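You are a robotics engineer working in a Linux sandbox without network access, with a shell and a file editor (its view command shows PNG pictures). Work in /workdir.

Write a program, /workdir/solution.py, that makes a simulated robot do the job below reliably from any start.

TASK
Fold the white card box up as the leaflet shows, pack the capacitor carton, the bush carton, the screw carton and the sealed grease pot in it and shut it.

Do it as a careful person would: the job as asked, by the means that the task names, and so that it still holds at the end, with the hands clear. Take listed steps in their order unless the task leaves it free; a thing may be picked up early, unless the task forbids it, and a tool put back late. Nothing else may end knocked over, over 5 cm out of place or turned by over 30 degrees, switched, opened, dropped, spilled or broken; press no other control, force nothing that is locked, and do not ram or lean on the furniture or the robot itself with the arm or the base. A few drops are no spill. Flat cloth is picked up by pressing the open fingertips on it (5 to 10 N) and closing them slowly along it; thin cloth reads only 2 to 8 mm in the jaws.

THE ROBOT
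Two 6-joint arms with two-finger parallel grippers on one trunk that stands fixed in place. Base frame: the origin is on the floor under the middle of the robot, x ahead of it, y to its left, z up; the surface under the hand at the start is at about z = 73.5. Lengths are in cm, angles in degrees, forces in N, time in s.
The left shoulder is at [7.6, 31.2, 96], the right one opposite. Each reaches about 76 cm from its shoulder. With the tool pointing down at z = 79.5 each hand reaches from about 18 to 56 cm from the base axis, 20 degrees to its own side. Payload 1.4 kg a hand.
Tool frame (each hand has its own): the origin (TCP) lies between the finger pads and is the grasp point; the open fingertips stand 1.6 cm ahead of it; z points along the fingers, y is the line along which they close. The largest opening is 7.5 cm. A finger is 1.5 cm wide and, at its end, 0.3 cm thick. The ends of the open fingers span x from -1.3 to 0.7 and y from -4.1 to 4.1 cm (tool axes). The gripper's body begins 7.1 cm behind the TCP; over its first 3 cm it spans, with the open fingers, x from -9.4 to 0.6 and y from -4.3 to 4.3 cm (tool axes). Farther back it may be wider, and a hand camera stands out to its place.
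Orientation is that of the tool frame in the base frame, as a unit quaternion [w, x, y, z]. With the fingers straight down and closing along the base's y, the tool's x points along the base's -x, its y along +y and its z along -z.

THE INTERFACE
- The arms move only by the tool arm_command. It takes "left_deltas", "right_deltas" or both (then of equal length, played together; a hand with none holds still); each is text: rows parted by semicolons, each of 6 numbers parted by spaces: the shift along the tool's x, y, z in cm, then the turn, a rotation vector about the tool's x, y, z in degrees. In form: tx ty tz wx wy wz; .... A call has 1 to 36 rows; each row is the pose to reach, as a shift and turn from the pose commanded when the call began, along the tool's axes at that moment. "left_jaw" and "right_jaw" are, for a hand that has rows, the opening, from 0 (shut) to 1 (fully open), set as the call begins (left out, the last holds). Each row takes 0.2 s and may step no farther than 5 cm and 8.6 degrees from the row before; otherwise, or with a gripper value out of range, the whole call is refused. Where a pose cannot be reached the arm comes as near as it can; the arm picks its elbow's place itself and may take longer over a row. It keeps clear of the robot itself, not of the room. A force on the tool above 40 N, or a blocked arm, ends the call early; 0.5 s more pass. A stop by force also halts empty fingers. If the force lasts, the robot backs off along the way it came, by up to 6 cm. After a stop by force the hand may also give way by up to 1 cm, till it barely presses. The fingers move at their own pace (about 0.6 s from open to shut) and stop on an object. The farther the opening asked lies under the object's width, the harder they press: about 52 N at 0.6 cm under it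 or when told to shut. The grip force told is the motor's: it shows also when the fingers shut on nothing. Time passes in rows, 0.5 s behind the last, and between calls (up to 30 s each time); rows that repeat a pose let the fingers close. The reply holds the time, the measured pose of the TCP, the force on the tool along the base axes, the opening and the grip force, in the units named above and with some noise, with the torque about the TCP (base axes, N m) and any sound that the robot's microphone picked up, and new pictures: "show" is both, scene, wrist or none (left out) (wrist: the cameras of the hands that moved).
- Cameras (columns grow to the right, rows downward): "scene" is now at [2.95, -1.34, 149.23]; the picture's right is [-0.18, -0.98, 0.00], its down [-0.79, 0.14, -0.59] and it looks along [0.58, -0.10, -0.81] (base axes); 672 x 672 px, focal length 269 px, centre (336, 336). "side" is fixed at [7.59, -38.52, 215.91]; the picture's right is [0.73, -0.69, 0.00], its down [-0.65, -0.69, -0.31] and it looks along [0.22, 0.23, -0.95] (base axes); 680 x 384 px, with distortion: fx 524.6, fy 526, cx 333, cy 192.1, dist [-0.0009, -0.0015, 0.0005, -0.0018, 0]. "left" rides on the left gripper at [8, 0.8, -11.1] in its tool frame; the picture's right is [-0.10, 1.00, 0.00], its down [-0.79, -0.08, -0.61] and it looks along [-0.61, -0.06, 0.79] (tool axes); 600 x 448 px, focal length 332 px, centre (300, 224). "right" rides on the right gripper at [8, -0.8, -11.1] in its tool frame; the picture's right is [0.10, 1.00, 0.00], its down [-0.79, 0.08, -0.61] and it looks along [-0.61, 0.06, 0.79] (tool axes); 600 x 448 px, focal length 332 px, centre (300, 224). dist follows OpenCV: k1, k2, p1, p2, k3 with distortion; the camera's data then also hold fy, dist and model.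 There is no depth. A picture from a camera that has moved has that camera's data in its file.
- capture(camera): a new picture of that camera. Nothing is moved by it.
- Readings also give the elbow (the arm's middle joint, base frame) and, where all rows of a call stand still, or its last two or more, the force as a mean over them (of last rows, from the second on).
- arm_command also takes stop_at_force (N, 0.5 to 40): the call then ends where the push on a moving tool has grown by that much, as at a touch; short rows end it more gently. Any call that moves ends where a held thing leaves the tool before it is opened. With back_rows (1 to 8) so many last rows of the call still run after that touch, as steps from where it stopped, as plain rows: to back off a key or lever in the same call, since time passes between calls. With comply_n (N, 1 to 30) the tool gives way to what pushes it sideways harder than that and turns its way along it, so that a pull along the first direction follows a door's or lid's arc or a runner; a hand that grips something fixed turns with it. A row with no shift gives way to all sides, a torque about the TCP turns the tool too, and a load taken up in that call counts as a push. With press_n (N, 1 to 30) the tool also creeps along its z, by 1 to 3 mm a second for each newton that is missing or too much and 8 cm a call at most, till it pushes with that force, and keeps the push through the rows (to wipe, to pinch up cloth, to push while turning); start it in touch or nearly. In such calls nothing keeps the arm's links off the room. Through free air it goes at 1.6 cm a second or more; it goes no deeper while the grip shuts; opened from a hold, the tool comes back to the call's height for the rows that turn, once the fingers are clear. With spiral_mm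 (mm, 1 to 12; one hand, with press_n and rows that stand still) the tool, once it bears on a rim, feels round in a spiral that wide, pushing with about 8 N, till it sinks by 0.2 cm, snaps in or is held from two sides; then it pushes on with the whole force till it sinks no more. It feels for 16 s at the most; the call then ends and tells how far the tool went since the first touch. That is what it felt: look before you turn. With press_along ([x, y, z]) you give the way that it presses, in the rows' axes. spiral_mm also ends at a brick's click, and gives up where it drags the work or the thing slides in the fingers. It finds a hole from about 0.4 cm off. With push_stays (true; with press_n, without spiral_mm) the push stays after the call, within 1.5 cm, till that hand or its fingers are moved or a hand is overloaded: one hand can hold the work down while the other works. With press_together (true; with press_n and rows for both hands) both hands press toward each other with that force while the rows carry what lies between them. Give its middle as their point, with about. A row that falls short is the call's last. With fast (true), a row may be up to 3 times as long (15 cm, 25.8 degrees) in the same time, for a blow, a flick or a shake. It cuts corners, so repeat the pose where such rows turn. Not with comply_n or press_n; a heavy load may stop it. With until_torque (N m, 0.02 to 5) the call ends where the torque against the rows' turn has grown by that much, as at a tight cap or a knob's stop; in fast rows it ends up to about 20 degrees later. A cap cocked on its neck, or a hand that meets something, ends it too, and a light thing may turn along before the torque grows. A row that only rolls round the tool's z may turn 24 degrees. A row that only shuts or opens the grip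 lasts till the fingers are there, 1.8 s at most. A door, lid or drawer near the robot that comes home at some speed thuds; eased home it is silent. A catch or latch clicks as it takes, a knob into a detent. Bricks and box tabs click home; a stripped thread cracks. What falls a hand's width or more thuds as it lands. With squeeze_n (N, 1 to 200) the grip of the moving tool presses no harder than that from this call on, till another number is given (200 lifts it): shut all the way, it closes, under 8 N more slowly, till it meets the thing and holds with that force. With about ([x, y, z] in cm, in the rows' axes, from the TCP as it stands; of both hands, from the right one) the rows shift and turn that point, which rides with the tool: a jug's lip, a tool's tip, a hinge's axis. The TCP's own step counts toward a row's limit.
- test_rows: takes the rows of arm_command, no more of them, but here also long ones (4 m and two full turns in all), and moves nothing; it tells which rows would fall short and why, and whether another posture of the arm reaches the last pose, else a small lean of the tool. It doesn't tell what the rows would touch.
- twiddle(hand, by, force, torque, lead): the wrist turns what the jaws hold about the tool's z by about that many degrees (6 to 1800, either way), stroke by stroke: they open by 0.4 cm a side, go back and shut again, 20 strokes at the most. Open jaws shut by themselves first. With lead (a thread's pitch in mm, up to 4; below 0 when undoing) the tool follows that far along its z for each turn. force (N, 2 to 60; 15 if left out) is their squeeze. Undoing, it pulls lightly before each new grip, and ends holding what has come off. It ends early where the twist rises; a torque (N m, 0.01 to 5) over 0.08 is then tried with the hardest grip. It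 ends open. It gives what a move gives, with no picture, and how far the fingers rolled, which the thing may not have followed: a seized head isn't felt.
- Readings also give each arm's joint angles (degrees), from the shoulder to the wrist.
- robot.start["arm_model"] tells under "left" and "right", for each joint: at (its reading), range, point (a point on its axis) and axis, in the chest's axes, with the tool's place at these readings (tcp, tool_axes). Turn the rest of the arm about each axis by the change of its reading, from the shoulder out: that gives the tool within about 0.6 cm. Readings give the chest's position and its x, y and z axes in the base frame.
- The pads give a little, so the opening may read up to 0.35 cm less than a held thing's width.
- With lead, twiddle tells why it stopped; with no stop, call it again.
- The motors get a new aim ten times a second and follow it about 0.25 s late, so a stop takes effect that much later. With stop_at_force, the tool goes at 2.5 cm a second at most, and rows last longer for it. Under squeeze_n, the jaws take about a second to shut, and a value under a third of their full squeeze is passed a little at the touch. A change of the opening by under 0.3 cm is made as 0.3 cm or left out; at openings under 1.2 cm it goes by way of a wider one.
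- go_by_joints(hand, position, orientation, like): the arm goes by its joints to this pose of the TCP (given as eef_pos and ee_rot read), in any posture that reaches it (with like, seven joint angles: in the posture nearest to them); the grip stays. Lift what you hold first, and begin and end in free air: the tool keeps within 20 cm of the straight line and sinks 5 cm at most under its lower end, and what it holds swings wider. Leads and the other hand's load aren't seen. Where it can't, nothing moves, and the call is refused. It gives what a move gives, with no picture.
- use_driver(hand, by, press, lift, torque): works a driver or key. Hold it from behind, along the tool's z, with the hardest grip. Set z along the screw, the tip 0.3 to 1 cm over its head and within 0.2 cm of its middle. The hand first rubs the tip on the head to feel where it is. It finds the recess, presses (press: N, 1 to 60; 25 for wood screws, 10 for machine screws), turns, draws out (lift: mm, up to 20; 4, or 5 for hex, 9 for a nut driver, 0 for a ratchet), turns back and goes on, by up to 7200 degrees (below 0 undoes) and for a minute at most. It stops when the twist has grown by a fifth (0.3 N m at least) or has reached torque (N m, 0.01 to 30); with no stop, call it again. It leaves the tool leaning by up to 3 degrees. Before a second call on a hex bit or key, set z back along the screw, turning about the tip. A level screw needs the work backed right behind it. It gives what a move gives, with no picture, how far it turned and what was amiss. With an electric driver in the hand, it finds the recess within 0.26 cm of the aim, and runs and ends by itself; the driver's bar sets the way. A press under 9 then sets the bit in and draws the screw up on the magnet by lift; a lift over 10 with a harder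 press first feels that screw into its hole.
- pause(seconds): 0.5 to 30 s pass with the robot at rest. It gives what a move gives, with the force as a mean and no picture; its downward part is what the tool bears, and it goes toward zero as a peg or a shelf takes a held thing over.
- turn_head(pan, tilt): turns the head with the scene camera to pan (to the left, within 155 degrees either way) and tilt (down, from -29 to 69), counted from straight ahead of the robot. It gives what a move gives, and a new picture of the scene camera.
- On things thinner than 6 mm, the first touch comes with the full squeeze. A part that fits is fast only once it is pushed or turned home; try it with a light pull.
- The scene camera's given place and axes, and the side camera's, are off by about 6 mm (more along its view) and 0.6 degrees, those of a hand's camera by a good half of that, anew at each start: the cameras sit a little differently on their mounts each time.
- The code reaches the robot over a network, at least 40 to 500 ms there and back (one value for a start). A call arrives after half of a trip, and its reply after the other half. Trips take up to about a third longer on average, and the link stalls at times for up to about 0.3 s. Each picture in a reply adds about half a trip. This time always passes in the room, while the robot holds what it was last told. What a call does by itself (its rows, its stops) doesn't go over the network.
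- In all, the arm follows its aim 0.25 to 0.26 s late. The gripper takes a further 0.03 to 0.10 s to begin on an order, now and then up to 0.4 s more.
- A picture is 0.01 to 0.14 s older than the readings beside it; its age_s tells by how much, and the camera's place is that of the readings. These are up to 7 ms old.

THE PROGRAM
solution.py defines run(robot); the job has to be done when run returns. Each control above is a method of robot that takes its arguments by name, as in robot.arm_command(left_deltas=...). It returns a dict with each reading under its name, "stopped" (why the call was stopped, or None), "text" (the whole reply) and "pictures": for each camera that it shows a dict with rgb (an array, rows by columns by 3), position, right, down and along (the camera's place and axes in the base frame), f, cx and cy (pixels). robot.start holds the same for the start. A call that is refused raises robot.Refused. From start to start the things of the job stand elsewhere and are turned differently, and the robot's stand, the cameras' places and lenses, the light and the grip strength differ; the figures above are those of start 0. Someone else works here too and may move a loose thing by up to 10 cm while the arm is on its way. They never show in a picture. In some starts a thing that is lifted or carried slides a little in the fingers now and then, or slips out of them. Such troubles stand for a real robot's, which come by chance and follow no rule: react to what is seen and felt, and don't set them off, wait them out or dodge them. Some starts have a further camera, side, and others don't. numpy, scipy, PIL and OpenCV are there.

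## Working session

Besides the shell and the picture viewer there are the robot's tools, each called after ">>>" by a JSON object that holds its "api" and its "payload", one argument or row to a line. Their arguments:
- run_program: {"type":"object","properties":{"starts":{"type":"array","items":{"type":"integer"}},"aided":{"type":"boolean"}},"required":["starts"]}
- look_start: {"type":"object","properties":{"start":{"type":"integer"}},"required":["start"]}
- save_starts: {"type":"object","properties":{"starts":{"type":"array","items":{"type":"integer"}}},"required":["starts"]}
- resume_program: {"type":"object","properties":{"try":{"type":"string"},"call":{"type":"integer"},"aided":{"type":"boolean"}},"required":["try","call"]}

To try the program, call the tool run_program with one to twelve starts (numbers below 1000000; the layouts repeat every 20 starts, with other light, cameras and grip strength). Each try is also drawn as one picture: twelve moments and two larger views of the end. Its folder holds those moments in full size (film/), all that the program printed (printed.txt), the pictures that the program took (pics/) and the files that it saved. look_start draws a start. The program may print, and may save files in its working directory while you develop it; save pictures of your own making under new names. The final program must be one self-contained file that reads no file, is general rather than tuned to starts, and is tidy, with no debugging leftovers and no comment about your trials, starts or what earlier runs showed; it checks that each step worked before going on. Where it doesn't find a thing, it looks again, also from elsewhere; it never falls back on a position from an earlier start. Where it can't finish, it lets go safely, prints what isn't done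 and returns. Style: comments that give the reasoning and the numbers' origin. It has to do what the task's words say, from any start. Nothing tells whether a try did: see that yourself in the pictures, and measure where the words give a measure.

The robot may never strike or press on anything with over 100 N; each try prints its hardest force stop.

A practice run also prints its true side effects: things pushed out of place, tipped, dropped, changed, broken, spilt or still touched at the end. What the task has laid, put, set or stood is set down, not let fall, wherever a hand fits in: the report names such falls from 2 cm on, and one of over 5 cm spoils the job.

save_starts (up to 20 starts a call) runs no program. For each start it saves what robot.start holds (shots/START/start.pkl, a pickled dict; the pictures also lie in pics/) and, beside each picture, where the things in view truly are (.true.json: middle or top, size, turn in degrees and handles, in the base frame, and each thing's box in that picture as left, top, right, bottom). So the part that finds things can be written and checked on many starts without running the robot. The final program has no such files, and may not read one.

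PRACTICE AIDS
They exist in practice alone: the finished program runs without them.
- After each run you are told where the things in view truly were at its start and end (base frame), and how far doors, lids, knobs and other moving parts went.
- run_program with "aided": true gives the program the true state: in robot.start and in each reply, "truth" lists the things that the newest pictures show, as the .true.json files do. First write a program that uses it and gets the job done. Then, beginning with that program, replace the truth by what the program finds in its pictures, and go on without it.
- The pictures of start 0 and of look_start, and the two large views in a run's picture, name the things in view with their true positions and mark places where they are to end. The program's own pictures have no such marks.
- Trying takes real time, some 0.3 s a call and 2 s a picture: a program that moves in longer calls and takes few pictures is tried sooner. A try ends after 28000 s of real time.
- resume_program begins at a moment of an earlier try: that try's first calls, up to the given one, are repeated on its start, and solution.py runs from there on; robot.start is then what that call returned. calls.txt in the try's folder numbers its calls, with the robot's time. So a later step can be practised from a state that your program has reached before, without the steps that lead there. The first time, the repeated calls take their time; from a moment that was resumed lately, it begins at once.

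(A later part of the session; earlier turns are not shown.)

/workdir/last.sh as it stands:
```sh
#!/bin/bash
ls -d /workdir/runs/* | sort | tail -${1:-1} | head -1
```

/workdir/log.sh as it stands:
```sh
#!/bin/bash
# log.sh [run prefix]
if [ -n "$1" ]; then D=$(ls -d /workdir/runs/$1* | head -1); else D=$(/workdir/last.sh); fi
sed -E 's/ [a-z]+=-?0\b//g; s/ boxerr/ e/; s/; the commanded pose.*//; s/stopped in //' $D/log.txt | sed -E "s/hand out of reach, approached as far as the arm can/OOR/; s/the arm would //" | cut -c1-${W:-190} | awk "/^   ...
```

>>> {"api": "resume_program", "payload": {
  "try": "069_start8",
  "call": 266,
  "aided": true
}}

```text
start 8: the program crashed; ended at 588 s after 81 calls; force stops 0; side effects: kitbox front is still touched; kitbox inner is still touched; picture: runs/070_start8/film.png
truly, at the start (base frame, cm): white card box middle [40.6, -18.4, 73.6], turned -178.0 degrees; capacitor carton middle [55.3, 15.7, 75.8], turned -123.0 degrees; white card box inside top [40.6, -18.6, 73.8], turned -178.0 degrees; bush carton middle [46.4, 13.2, 75.7], turned -123.0 degrees; screw carton middle [46.1, 21.8, 75.6], turned -123.0 degrees; sealed grease pot middle [38.1, 18.7, 75.7], turned -123.0 degrees; white card box right front ear middle [28.4, -7.6, 73.6], turned to -0.0 degrees (shut 90.0, open 0.0); white card box right side middle [28.8, -18.9, 73.6], turned to -0.0 degrees (shut 90.0, open 0.0); white card box front wall middle [40.2, -7.1, 73.6], turned to -0.0 degrees (shut 90.0, open 0.0); white card box wall top middle [40.1, -4.1, 73.6], turned to -0.0 degrees (shut 90.0, open 0.0); white card box inner wall middle [40.0, -1.2, 73.6], turned to -0.0 degrees (shut 90.0, open 0.0); white card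 box right back ear middle [29.2, -30.1, 73.6], turned to 0.0 degrees (shut 90.0, open 0.0); white card box back wall middle [41.0, -29.8, 73.6], turned to -0.0 degrees (shut 90.0, open 0.0); white card box left front ear middle [52.0, -6.8, 73.6], turned to -0.0 degrees (shut 90.0, open 0.0); white card box left side middle [52.4, -18.0, 73.6], turned to 0.0 degrees (shut 90.0, open 0.0); white card box right lid wing middle [30.6, -41.3, 73.6], turned to 0.0 degrees (shut 90.0, open 0.0)
truly, at the end (base frame, cm): white card box middle [42.6, -19.9, 79.2], turned -177.0 degrees; capacitor carton middle [55.3, 15.7, 75.8], turned -123.0 degrees; white card box inside top [42.6, -20.1, 79.3], turned -177.0 degrees; bush carton middle [46.4, 13.2, 75.7], turned -123.0 degrees; screw carton middle [46.1, 21.8, 75.6], turned -123.0 degrees; sealed grease pot middle [38.1, 18.7, 75.7], turned -123.0 degrees; white card box inner wall middle [42.4, -13.8, 84.0], turned to 100.5 degrees (shut 90.0, open 0.0); white card box front wall middle [42.3, -11.8, 83.5], turned to 87.7 degrees (shut 90.0, open 0.0); white card box wall top middle [42.4, -12.5, 86.3], turned to 47.2 degrees (shut 90.0, open 0.0); white card box left front ear middle [48.6, -11.9, 83.3], turned to 89.4 degrees (shut 90.0, open 0.0); white card box right front ear middle [36.0, -12.6, 83.7], turned to 89.4 degrees (shut 90.0, open 0.0); white card box left side middle [52.0, -19.9, 81.6], turned to 87.7 degrees (shut 90.0, open 0.0); white card box right side middle [33.5, -20.9, 82.1], turned to 87.7 degrees (shut 90.0, open 0.0); white card box left back ear middle [49.4, -28.2, 80.2], turned to 90.4 degrees (shut 90.0, open 0.0); white card box right back ear middle [36.8, -29.0, 80.6], turned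 to 88.6 degrees (shut 90.0, open 0.0); white card box back wall middle [43.2, -31.0, 77.2], turned to 1.2 degrees (shut 90.0, open 0.0)
truly, parts that move: white card box right front ear turns from 90 (shut) to 0 (open) degrees: -0 at the start, -17 to 168.7 on the way, 89.4 at the end; white card box right side turns from 90 (shut) to 0 (open) degrees: -0 at the start, -0 to 144.2 on the way, 87.7 at the end; white card box front wall turns from 90 (shut) to 0 (open) degrees: -0 at the start, -0.2 to 90.6 on the way, 87.7 at the end; white card box wall top turns from 90 (shut) to 0 (open) degrees: -0 at the start, -1.7 to 63.8 on the way, 47.2 at the end; white card box inner wall turns from 90 (shut) to 0 (open) degrees: -0 at the start, -0 to 125.2 on the way, 100.5 at the end; white card box right back ear turns from 90 (shut) to 0 (open) degrees: 0 at the start, -17.2 to 166.6 on the way, 88.6 at the end; white card box back wall turns from 90 (shut) to 0 (open) degrees: -0 at the start, -0 to 1.2 on the way, 1.2 at the end; white card box left front ear turns from 90 (shut) to 0 (open) degrees: -0 at the start, -28.7 to 165.5 on the way, 89.4 at the end
Traceback (most recent call last):
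  File "solution.py", line 785, in run
    c.travel('left', c.upright('left', V(5, -38, 16)))
    ~~~~~~~~^^^^^^^^^^^^^^^^^^^^^^^^^^^^^^^^^^^^^^^^^^
  File "solution.py", line 332, in travel
    raise Trouble('the %s hand cannot get to where it is needed' % hand)
<run_path>.Trouble: the left hand cannot get to where it is needed
```

```bash
cd /workdir; W=170 ./log.sh | tail -n +8 | head -60
```

```text
288 let go lead [-12.57  11.75] trail [-15.59  11.48] [ 1. -1. -4.] 0 front 35 top 0 inner 50 near 83 far 86 nf 91 ff 88
290 open lead [-16.37   7.05] trail [-20.46   3.62] [ 1. -0.  1.] 0 front 35 top 0 inner 50 near 83 far 86 nf 91 ff 88
296 (72, 7, 73) [ 1.  1. -1.] lead [-7.24  7.86] trail [-12.05   5.58] [ 2. -5.  2.] 0 front 78 top 4 inner 76 near 83 far 86 nf 91 ff 88
298 74 90 gap 4.6 [ 1.  1. -1.] lead [-6.57  7.2 ] trail [-10.91   5.91] [ 2. -4.  2.] 0 front 81 top 6 inner 85 near 83 far 86 nf 91 ff 88
300 75 102 gap 4.9 [ 1.  0. -1.] lead [-5.65  6.45] trail [-10.41   5.62] [ 3. -6.  3.] 0 front 88 top 6 inner 92 near 83 far 86 nf 91 ff 89
303 76 114 gap 4.7 [ 2. -1. -2.] lead [-5.45  5.49] trail [-10.26   5.11] [-2.  2.  4.] 0 front 90 top 8 inner 106 near 83 far 86 nf 91 ff 90
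305 80 126 gap 4.2 [ 2. -1. -2.] lead [-5.59  4.49] trail [-9.92  4.33] [ 2. -6.  5.] 0 front 90 top 10 inner 121 near 83 far 86 nf 91 ff 90
309 85 138 gap 3.4 [ 2. -1. -4.] lead [-5.71  3.48] trail [-9.06  3.47] [-1.  2.  8.] 2 front 90 top 15 inner 133 near 84 far 86 nf 90 ff 90
   ! 312 row 1 (left hand): the held thing left the tool
313 88 152 gap 2.7 [ 3. -1. -7.] lead [-6.37  2.65] trail [-9.02  2.66] [ 0. -2.  2.] 2 front 90 top 27 inner 150 near 86 far 86 nf 90 ff 90
315 shut lead [-7.71  2.54] trail [-9.1   2.55] [ 2. -2.  7.] 28 front 90 top 45 inner 170 near 87 far 87 nf 90 ff 90
317 shut lead [-8.14  2.44] trail [-8.97  2.45] [-2.  3.  5.] 38 front 91 top 57 inner 179 near 88 far 88 nf 90 ff 90
320 eased lead [-7.7  2.1] trail [-8.98  2.1 ] [-2.  3.  6.] 2 front 90 top 53 inner 173 near 88 far 88 nf 90 ff 90
   ! 322  ['right OOR: row 15 (row 15: joint 4 at its end (1 is at the shoulder); short by 0.2 cm and 4.0 degrees)']
False [front 90/90 top 60/53 inner 180/173 near 88/88 nf 90/90 nb 89/89 far 88/88 ff 90/90 fb 91/90] e 0.2 0.1 -0.5 m16
   ! 326 row 8 (left hand): the held thing left the tool
[-6.58 -9.09  5.11] [ 2.3  -0.14 28.  ]
329 squeeze lead [-8.    2.08] trail [-8.88  2.09] [ 3. -6.  1.] 18 front 90 top 64 inner 180 near 88 far 88 nf 90 ff 90
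331 ease lead [-7.62  2.04] trail [-8.91  2.04] [-2.  6. -0.] 1 front 90 top 64 inner 174 near 88 far 88 nf 90 ff 90
333 squeeze lead [-7.99  2.06] trail [-8.89  2.07] [-4.  5.  0.] 6 front 90 top 64 inner 180 near 88 far 88 nf 90 ff 90
335 ease lead [-7.59  2.1 ] trail [-8.93  2.1 ] [ 2. -3.  0.] 2 front 90 top 64 inner 173 near 88 far 88 nf 90 ff 90
337 squeeze lead [-8.    2.07] trail [-8.85  2.08] [-4.  7.  3.] 32 front 90 top 64 inner 180 near 88 far 88 nf 90 ff 90
339 ease lead [-7.6   2.12] trail [-8.88  2.12] [ 3. -6.  1.] 2 front 90 top 64 inner 174 near 88 far 88 nf 90 ff 90
341 squeeze lead [-7.94  2.08] trail [-8.82  2.08] [-2.  3.  1.] 14 front 90 top 64 inner 180 near 88 far 88 nf 90 ff 90
343 ease lead [-7.55  2.05] trail [-8.86  2.05] [-3.  5.  1.] 0 front 90 top 64 inner 174 near 88 far 88 nf 90 ff 90
   ! 344  ['right OOR: row 6 (row 6: joint 4 at its end (1 is at the shoulder); short by 2.5 cm and 0.0 degrees)']
346 open lead [-6.53  2.15] trail [-9.56  2.12] [ 1. -3.  0.] 0 front 88 top 50 inner 153 near 88 far 88 nf 89 ff 89
   ! 347  ['left OOR: row 3 (row 3: meet the other arm; short by 0.8 cm and 0.0 degrees)']
```

```bash
cd /workdir && ls && wc -l src/*.py exp/*.py && cat b.sh r.sh log.sh last.sh
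```

```text
__pycache__
b.sh
base.py
dev.py
devv.py
exp
kin.py
last.sh
lib.py
lib2.py
log.sh
mk.sh
mklib.sh
model.py
pics
r.sh
replay.py
runs
sh.py
shots
solution.py
src
start0
tmp
vis.py
   25 src/a_head.py
   50 src/b_kin.py
   38 src/c_model.py
  113 src/d_vis.py
  184 src/e_cell.py
   62 src/f_place.py
  123 src/g_pinch.py
   49 src/h_ears.py
   71 src/i_front.py
   56 src/z_dev.py
    5 exp/cal.py
   18 exp/e1.py
   58 exp/e10.py
   22 exp/e11.py
    4 exp/e12.py
   22 exp/e2.py
   15 exp/e3.py
   27 exp/e4.py
   25 exp/e5.py
   20 exp/e6.py
   32 exp/e7.py
   32 exp/e8.py
   50 exp/e9.py
   58 exp/fold.py
   20 exp/k1.py
   41 exp/p1.py
    6 exp/p2.py
   11 exp/p3.py
   21 exp/p4.py
   21 exp/p5.py
   24 exp/p6.py
   23 exp/q1.py
   24 exp/q2.py
    8 exp/q3.py
 1358 total
#!/bin/bash
cd /workdir; cat src/[a-y]_*.py src/z_dev.py "$@" > solution.py; python3 -m py_compile solution.py; cat src/[a-y]_*.py > lib2.py
#!/bin/bash
# r.sh <run prefix> <call> files... : build a solution that resumes with the estimate kept at that call
cd /workdir; D=$(ls -d runs/$1*); N=$2; shift; shift
python3 - <<P
import pickle
open('tmp/kept.py','w').write('KEPT = %r\nRESUME = $N\n' % open('$D/k%03d.pkl' % $N,'rb').read())
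P
./b.sh tmp/kept.py "$@"
#!/bin/bash
# log.sh [run prefix]
if [ -n "$1" ]; then D=$(ls -d /workdir/runs/$1* | head -1); else D=$(/workdir/last.sh); fi
sed -E 's/ [a-z]+=-?0\b//g; s/ boxerr/ e/; s/; the commanded pose.*//; s/stopped in //' $D/log.txt | sed -E "s/hand out of reach, approached as far as the arm can/OOR/; s/the arm would //" | cut -c1-${W:-190} | awk "/^   !/{n++; if(n>3) next; print; next} {n=0; print}"
#!/bin/bash
ls -d /workdir/runs/* | sort | tail -${1:-1} | head -1
```

```bash
cd /workdir && cat src/a_head.py src/b_kin.py src/c_model.py
```

```text
import numpy as np, cv2
from scipy.spatial.transform import Rotation
TABLE = 73.5
def V(*a):
    return np.array(a, float)
X, Y, Z = np.eye(3)
def unit(v):
    return v / np.linalg.norm(v)
def turn(vector):
    """Matrix of a rotation vector in degrees."""
    return cv2.Rodrigues(np.radians(V(*vector)))[0]
def rot(axis, degrees):
    return turn(unit(axis) * degrees)
def turn_between(A, B):
    """Rotation vector in degrees, in A's axes, that takes A to B."""
    return np.degrees(Rotation.from_matrix(A.T @ B).as_rotvec())
def frame(z, x):
    z = unit(z); x = unit(x - z * (x @ z))
    return np.column_stack([x, np.cross(z, x), z])
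def cos(degrees):
    return np.cos(np.radians(degrees))
def sin(degrees):
    return np.sin(np.radians(degrees))
class Trouble(Exception):
    pass
HANDS = ('left', 'right')
SIDE = {'left': -1, 'right': 1}
TIP = V(.2, 0, 1.6)
WRIST = V(4.4, 0, 16.65) + TIP
# Sections through a finger, from the tip up: tool z, the flaring edge's x, thickness. The straight edge is at x = 0.7.
FINGER = [(1.6, -.4, .3), (-1.0, -3.4, .7), (-4.8, -9.4, 2.0), (-7.5, -9.4, 2.2)]
LIMITS = np.array([[-148, 173], [-88, 118], [20, 175], [-88, 88], [2, 178], [-118, 118]], float)
STIFFNESS = V(300, 280, 250, 17, 17, 13)
def arm(hand, tip, R):
    """Joint angles, joint axes and a point on each axis for a pose of the fingertips; out of reach, the elbow is straight."""
    side = SIDE[hand]; base = V(6, -30 * side, 96)
    wrist = tip - R @ WRIST
    ahead = unit((wrist - base) * (1, 1, 0)); across = np.cross(Z, ahead)
    z = R[:, 2]; link = unit(z - across * (z @ across))
    shoulder, fourth = base + 2 * ahead, wrist - 7.4 * link
    a, b = (fourth - shoulder) @ ahead, (fourth - shoulder)[2]
    c = (a * a + b * b - 26.4 ** 2 - 25.23 ** 2) / (2 * 26.4 * 25.23)
    bend = np.degrees(np.arccos(np.clip(c, -1, 1)))
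    q2 = np.degrees(np.arctan2(a, b) - np.arctan2(25.23 * sin(bend), 26.4 + 25.23 * c))
    q3 = bend + 13.77 - 100 * max(c - 1, 0)
    q4 = (np.degrees(np.arctan2(link @ ahead, link[2])) - q2 - q3 + 180) % 360 - 180
    q5 = 90 - side * np.degrees(np.arcsin(np.clip(z @ across, -1, 1)))
    fifth = np.cross(across, link)
    q6 = side * np.degrees(np.arctan2(np.cross(fifth, R[:, 0]) @ z, fifth @ R[:, 0]))
    q1 = side * np.degrees(np.arctan2(ahead[1], ahead[0]))
    elbow = shoulder + 26.4 * (ahead * sin(q2) + Z * cos(q2))
    return (V(q1, q2, q3, q4, q5, q6), np.array([Z, across, across, across, fifth, z]),
            np.array([base, shoulder, elbow, fourth, wrist, wrist]))
def bent(chain, tip, R, degrees):
    """The pose after each joint of the chain has turned by so many degrees."""
    for axis, point, d in list(zip(chain[1], chain[2], degrees))[::-1]:
        Q = turn(axis * d)
        tip, R = point + Q @ (tip - point), Q @ R
    return tip, R
def torques(chain, force, at):
    return (chain[1] * np.cross((at - chain[2]) / 100, force)).sum(1)
def margin(hand, tip, R):
    """Degrees to the nearest joint limit; the wrist also has to stay clear of the robot's mounting plate (x < 15)."""
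    chain = arm(hand, tip, R)
    return min((chain[0] - LIMITS[:, 0]).min(), (LIMITS[:, 1] - chain[0]).min(), (chain[2][5][0] - 24) * 4)
def rolled(hand, tip, z, roll):
    """Tool axes with z as given and the last joint at about roll."""
    R = frame(z, (V(6, -30 * SIDE[hand], 0) - tip) * (1, 1, 0))
    for _ in range(4):
        R = rot(z, (roll - arm(hand, tip, R)[0][5]) * SIDE[hand]) @ R
    return R
def eased(hand, tip, R):
    """The same axes, leant toward or away from the arm's base no more than it takes to bring them within reach."""
    across = np.cross(Z, (tip - V(6, -30 * SIDE[hand], 0)) * (1, 1, 0))
    return max((rot(across, lean) @ R for lean in sorted(range(-40, 41, 4), key=abs)), key=lambda Q: min(margin(hand, tip, Q), 6))
T = 0.28
def mirrored(half):
    return half + [(-x, y) for x, y in half[::-1]]
def build_panels():
    P = {}
    def add(name, parent, pivot, axis, outline):
        pts = np.array(outline, float)
        if np.sum(pts[:, 0] * np.roll(pts[:, 1], -1) - pts[:, 1] * np.roll(pts[:, 0], -1)) < 0:
            pts = pts[::-1]
        P[name] = dict(parent=parent, pivot=V(*pivot, T / 2), axis=V(*axis, 0), outline=pts)
    add('floor', None, (0, 0), (1, 0), mirrored([(9.15, -8.65), (9.15, 8.65)]))
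    add('front', 'floor', (0, -8.65), (-1, 0), mirrored([(9.15, -13.97), (9.15, -8.65)]))
    add('top', 'front', (0, -13.97), (-1, 0), mirrored([(8.8, -14.64), (8.8, -13.97)]))
    add('inner', 'top', (0, -14.64), (-1, 0), mirrored([(3.3, -19.83), (3.5, -20.13), (6.5, -20.13), (6.7, -19.83), (8.8, -19.83), (8.8, -14.64)]))
    add('back', 'floor', (0, 8.65), (1, 0), mirrored([(9.15, 8.65), (9.15, 13.9)]))
    add('lid', 'back', (0, 13.9), (1, 0), mirrored([(8.75, 13.9), (8.75, 30.35)]))
    add('flap', 'lid', (0, 30.35), (1, 0), mirrored([(8.25, 30.35), (7.1, 34.8)]))
    for s, n in ((1, 'near'), (-1, 'far')):
        m = lambda pts: [(s * x, y) for x, y in pts]
        add(n, 'floor', (9.15 * s, 0), (0, -s), m([(9.15, -8.33), (14.5, -8.33), (14.5, 8.33), (9.15, 8.33)]))
        for e, k in ((-1, ' front'), (1, ' back')):
            add(n + k, n, (11.9 * s, 8.33 * e), (e, 0), m([(x, y * e) for x, y in [(9.45, 8.33), (14.3, 8.33), (14.3, 12.35), (13.3, 14.35), (9.45, 14.35)]]))
        add(n + ' wing', 'lid', (8.75 * s, 22), (0, -s), m([(8.75, 14.6), (9.5, 14.6), (11.2, 16.0), (12.25, 17.6), (13.25, 19.4), (13.25, 27.9), (8.75, 29.7)]))
    return P
PANELS = build_panels()
def panel_poses(angles):
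    """The wall top is too narrow to be seen by itself, so the angle given for the inner wall is that of both creases together."""
    out = {}; angles = dict(angles, inner=angles['inner'] - angles['top'])
    for n, p in PANELS.items():
        if p['parent'] is None:
            out[n] = (np.eye(3), np.zeros(3)); continue
        R0, t0 = out[p['parent']]; R = rot(p['axis'], angles[n])
        out[n] = (R0 @ R, t0 + R0 @ (p['pivot'] - R @ p['pivot']))
    return out
# crease point, direction in which the panel lies, panel length
CREASES = {'far': (V(-9.15, 0, T), -X, 5.35), 'near': (V(9.15, 0, T), X, 5.35),
           'far wing': (V(-8.75, 23.5, T), -X, 4.5), 'near wing': (V(8.75, 23.5, T), X, 4.5),
           'flap': (V(0, 30.35, T), Y, 4.45), 'inner': (V(1.5, -14.4, T), -Y, 5.43)}
```

```bash
cd /workdir && cat src/d_vis.py
```

```text
NAMES = list(PANELS)
RANDOM = np.random.default_rng(0)
SLOTS = [np.array([(a, -8.2), (a, -7.72), (b, -7.72), (b, -8.2)]) for a, b in ((-6.7, -3.3), (3.3, 6.7))]
def panel_map():
    img = np.full((600, 320), -1, np.int16)
    for i, n in enumerate(NAMES):
        cv2.fillPoly(img, [np.round((PANELS[n]['outline'] + (16, 22)) * 160).astype(np.int32)], i, shift=4)
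    return img
PANEL_MAP = panel_map()
def panel_at(xy):
    ij = np.round((np.clip(xy, -99, 99) + (16, 22)) * 10).astype(int)
    return PANEL_MAP[np.clip(ij[..., 1], 0, 599), np.clip(ij[..., 0], 0, 319)]
def cut_edges():
    rows = []
    for i, o in [(i, PANELS[n]['outline']) for i, n in enumerate(NAMES)] + [(0, s) for s in SLOTS]:
        for a, b in zip(o, np.roll(o, -1, 0)):
            length = np.linalg.norm(b - a); d = (b - a) / length
            for t in np.arange(.25, length - .2, .35):
                if panel_at(a + d * t + .16 * V(d[1], -d[0])) < 0 or any(o is s for s in SLOTS):
                    rows.append((i, *(a + d * t), *d))
    rows = np.array(rows)
    return rows[:, 0].astype(int), rows[:, 1:3], rows[:, 3:5]
EDGE_PANEL, EDGE_XY, EDGE_DIR = cut_edges()
def stacked(angles):
    P = panel_poses(angles)
    return np.array([P[n][0] for n in NAMES]), np.array([P[n][1] for n in NAMES])
def first_hit(eye, dirs, Rs, ts):
    """first panel along each ray (box frame), or -1"""
    e = np.einsum('pji,pj->pi', Rs, eye - ts); d = np.einsum('pji,nj->pni', Rs, dirs)
    t = (np.where(e[:, 2] > T / 2, T, 0.0) - e[:, 2])[:, None] / np.where(abs(d[..., 2]) < 1e-6, 1e-6, d[..., 2])
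    hit = (t > 0) & (panel_at(e[:, None, :2] + t[..., None] * d[..., :2]) == np.arange(len(Rs))[:, None])
    return np.where(hit.any(0), np.where(hit, t, np.inf).argmin(0), -1)
class Picture:
    def __init__(s, pic):
        s.rgb, s.f, s.c = pic['rgb'], pic['f'], V(pic['cx'] - .5, pic['cy'] - .5)
        s.pos = V(*pic['position'])
        s.axes = Rotation.from_matrix(np.column_stack([pic['right'], pic['down'], pic['along']])).as_matrix()
        im = s.rgb.astype('f') + 4
        s.blue = cv2.GaussianBlur(im[..., 2], (0, 0), .7)
        im = cv2.GaussianBlur(im, (0, 0), 1.0)
        s.warm = np.log(im[..., 0] / im[..., 2])
        s.white = np.percentile(s.blue, 90)
        s.warm -= np.median(s.warm[s.blue >= s.white])
        s.free = np.ones(s.blue.shape, np.uint8)
    def hide(s, corners):
        """Leaves out the part of the picture that a solid with these corners (camera axes) covers, with 9 pixels to spare."""
        hull = cv2.convexHull(np.round(s.pixels(corners)).astype(np.int32))
        cv2.fillPoly(s.free, [hull], 0); cv2.polylines(s.free, [hull], True, 0, 18)
    def is_free(s, u):
        return cv2.remap(s.free, *np.moveaxis(np.atleast_2d(u).reshape(len(u), -1, 2).astype('f'), -1, 0), cv2.INTER_NEAREST).reshape(u.shape[:-1]) > 0
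    def pixels(s, Q):
        return Q[..., :2] / np.maximum(Q[..., 2:], .5) * s.f + s.c
def edge_view(pos, axes, angles, sel=slice(None), side=None):
    """the cut edges' points in the camera's axes, on the face that the camera (box frame) sees"""
    Rs, ts = stacked(angles); k = EDGE_PANEL[sel]
    if side is None: side = np.where(np.einsum('pj,pj->p', Rs[:, :, 2], pos - ts) > T / 2, T, 0.0)[k]
    return (np.einsum('nij,nj->ni', Rs[k], np.c_[EDGE_XY[sel], side]) + ts[k] - pos) @ axes, side, Rs, ts
def find_edges(pic, pos, axes, angles, reach):
    """for each edge point that should show: its pixel, its normal and up to three steps from white to dark along it"""
    Q, side, Rs, ts = edge_view(pos, axes, angles); k = EDGE_PANEL; u = pic.pixels(Q)
    shift = lambda d: pic.pixels(Q + np.einsum('nij,nj->ni', Rs[k], d) @ axes) - u
    t = shift(np.c_[.05 * EDGE_DIR, 0 * k]); spacing = np.linalg.norm(t, axis=1) * 7 + 1e-9
    n = t[:, ::-1] * (7, -7) / spacing[:, None]
    n *= np.sign((shift(np.c_[.05 * EDGE_DIR[:, ::-1] * (1, -1), 0 * k]) * n).sum(1))[:, None]
    band = (shift(np.c_[0 * k, 0 * k, T - 2 * side]) * n).sum(1)
    hits = lambda d: first_hit(pos, np.c_[(u + d * n - pic.c) / pic.f, np.ones(len(u))] @ axes.T, Rs, ts)
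    beyond = hits(2)
    sel = np.flatnonzero((Q[:, 2] > 3) & pic.is_free(u + 3 * n) & pic.is_free(u - 3 * n) & (hits(-2.5) == k)
                         & ((beyond < 0) | (band > 1.8)))
    if len(sel) == 0: return None
    u, n = u[sel], n[sel]
    d = np.arange(-reach - 4, reach + 8.1, .5); G = (u[:, None] + n[:, None] * d[:, None]).astype('f')
    L, C = (cv2.remap(I, G[..., 0], G[..., 1], cv2.INTER_LINEAR, borderValue=np.nan) for I in (pic.blue, pic.warm))
    at = lambda A, px: A[:, 8 + int(2 * px):len(d) - 16 + int(2 * px)]
    a, b, c = (np.nan_to_num(at(L, px - 1) - at(L, px + 1)) for px in (-.5, 0, .5))
    inside = at(L, -3)
    ok = (b >= a) & (b > c) & (b > .1 * inside) & (inside > .25 * pic.white) & (at(C, -4) < .25) & at(pic.is_free(G), 0) \
        & ((at(C, 2) - at(C, -4) > .08) | (at(L, 2) < .6 * inside))
    rank = np.argsort(np.where(ok, -b / np.nan_to_num(inside, nan=1) / (1 + (d[8:-16] / reach) ** 2), 1), 1)[:, :3]
    step = np.where(ok, d[8:-16] + .25 * (a - c) / np.minimum(a - 2 * b + c, -1e-6), 1e4)
    return sel, side[sel], u, n, np.take_along_axis(step, rank, 1), np.minimum(spacing[sel] / 4, 1)
def fit(pic, scene, count, reaches=(40, 12, 4)):
    """scene(x) gives the camera's place and axes in the box frame and the folds, for count unknowns x of unit spread"""
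    x = np.zeros(count)
    for reach in reaches:
        found = find_edges(pic, *scene(x), reach)
        if found is None: return x, np.eye(count), {name: (0, 0) for name in NAMES}
        sel, side, u, n, steps, weight = found
        J = np.array([((pic.pixels(edge_view(*scene(x + e), sel, side)[0]) - u) * n).sum(1) * 100 for e in np.eye(count) * .01]).T
        tries = 60 if reach > 20 else 12 if reach > 5 else 1
        D = RANDOM.normal(size=(tries, count)) * min(1, reach / 40); D[0] = 0
        for scale in np.geomspace(max(reach / 4, 1), max(reach / 20, .8), 10):
            e = steps - (D @ J.T)[..., None]
            e = np.take_along_axis(e, abs(e).argmin(2)[..., None], 2)[..., 0]
            w = .25 * weight / (1 + (e / scale) ** 2) ** 2 / scale ** 2
            H = np.einsum('tn,ni,nj->tij', w, J, J, optimize=True) + np.eye(count)
            score = (.125 * weight / (1 + (e / scale) ** 2)).sum(1) * 2 - ((x + D) ** 2).sum(1) / 2
            D += np.linalg.solve(H, ((w * e) @ J - x - D)[..., None])[..., 0]
        best = score.argmax(); x = x + D[best]
    good = abs(e[best]) < 1.5; k = EDGE_PANEL[sel]
    return x, np.linalg.inv(H[best]), {name: (int((good & (k == i)).sum()), int((k == i).sum())) for i, name in enumerate(NAMES)}
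def find_tip(pic, guess):
    """the topmost point of a dark finger against white card"""
    u0, v0 = np.round(guess).astype(int)
    g = cv2.resize(pic.rgb[v0 - 26:v0 + 26, u0 - 26:u0 + 26, 0].astype('f'), None, fx=4, fy=4, interpolation=cv2.INTER_CUBIC)
    dark, light = np.percentile(g[-24:], 8), np.percentile(g, 80)
    if light < dark + 30: return None
    n, lab, st, _ = cv2.connectedComponentsWithStats((g < min(dark + .4 * (light - dark), 2 * dark + 10)).astype(np.uint8))
    best = [i for i in range(1, n) if st[i, 1] > 4 and st[i, 1] + st[i, 3] == len(g) and st[i, 4] > 600]
    if len(best) != 1: return None
    m = lab == best[0]; top = np.argmax(m.sum(1) >= 8); cols = np.flatnonzero(m[top + 5])
    if len(cols) > 40: return None
    return V(u0 - 26 + (cols.mean() + .5) / 4 - .5, v0 - 26 + top / 4 - .5)
```

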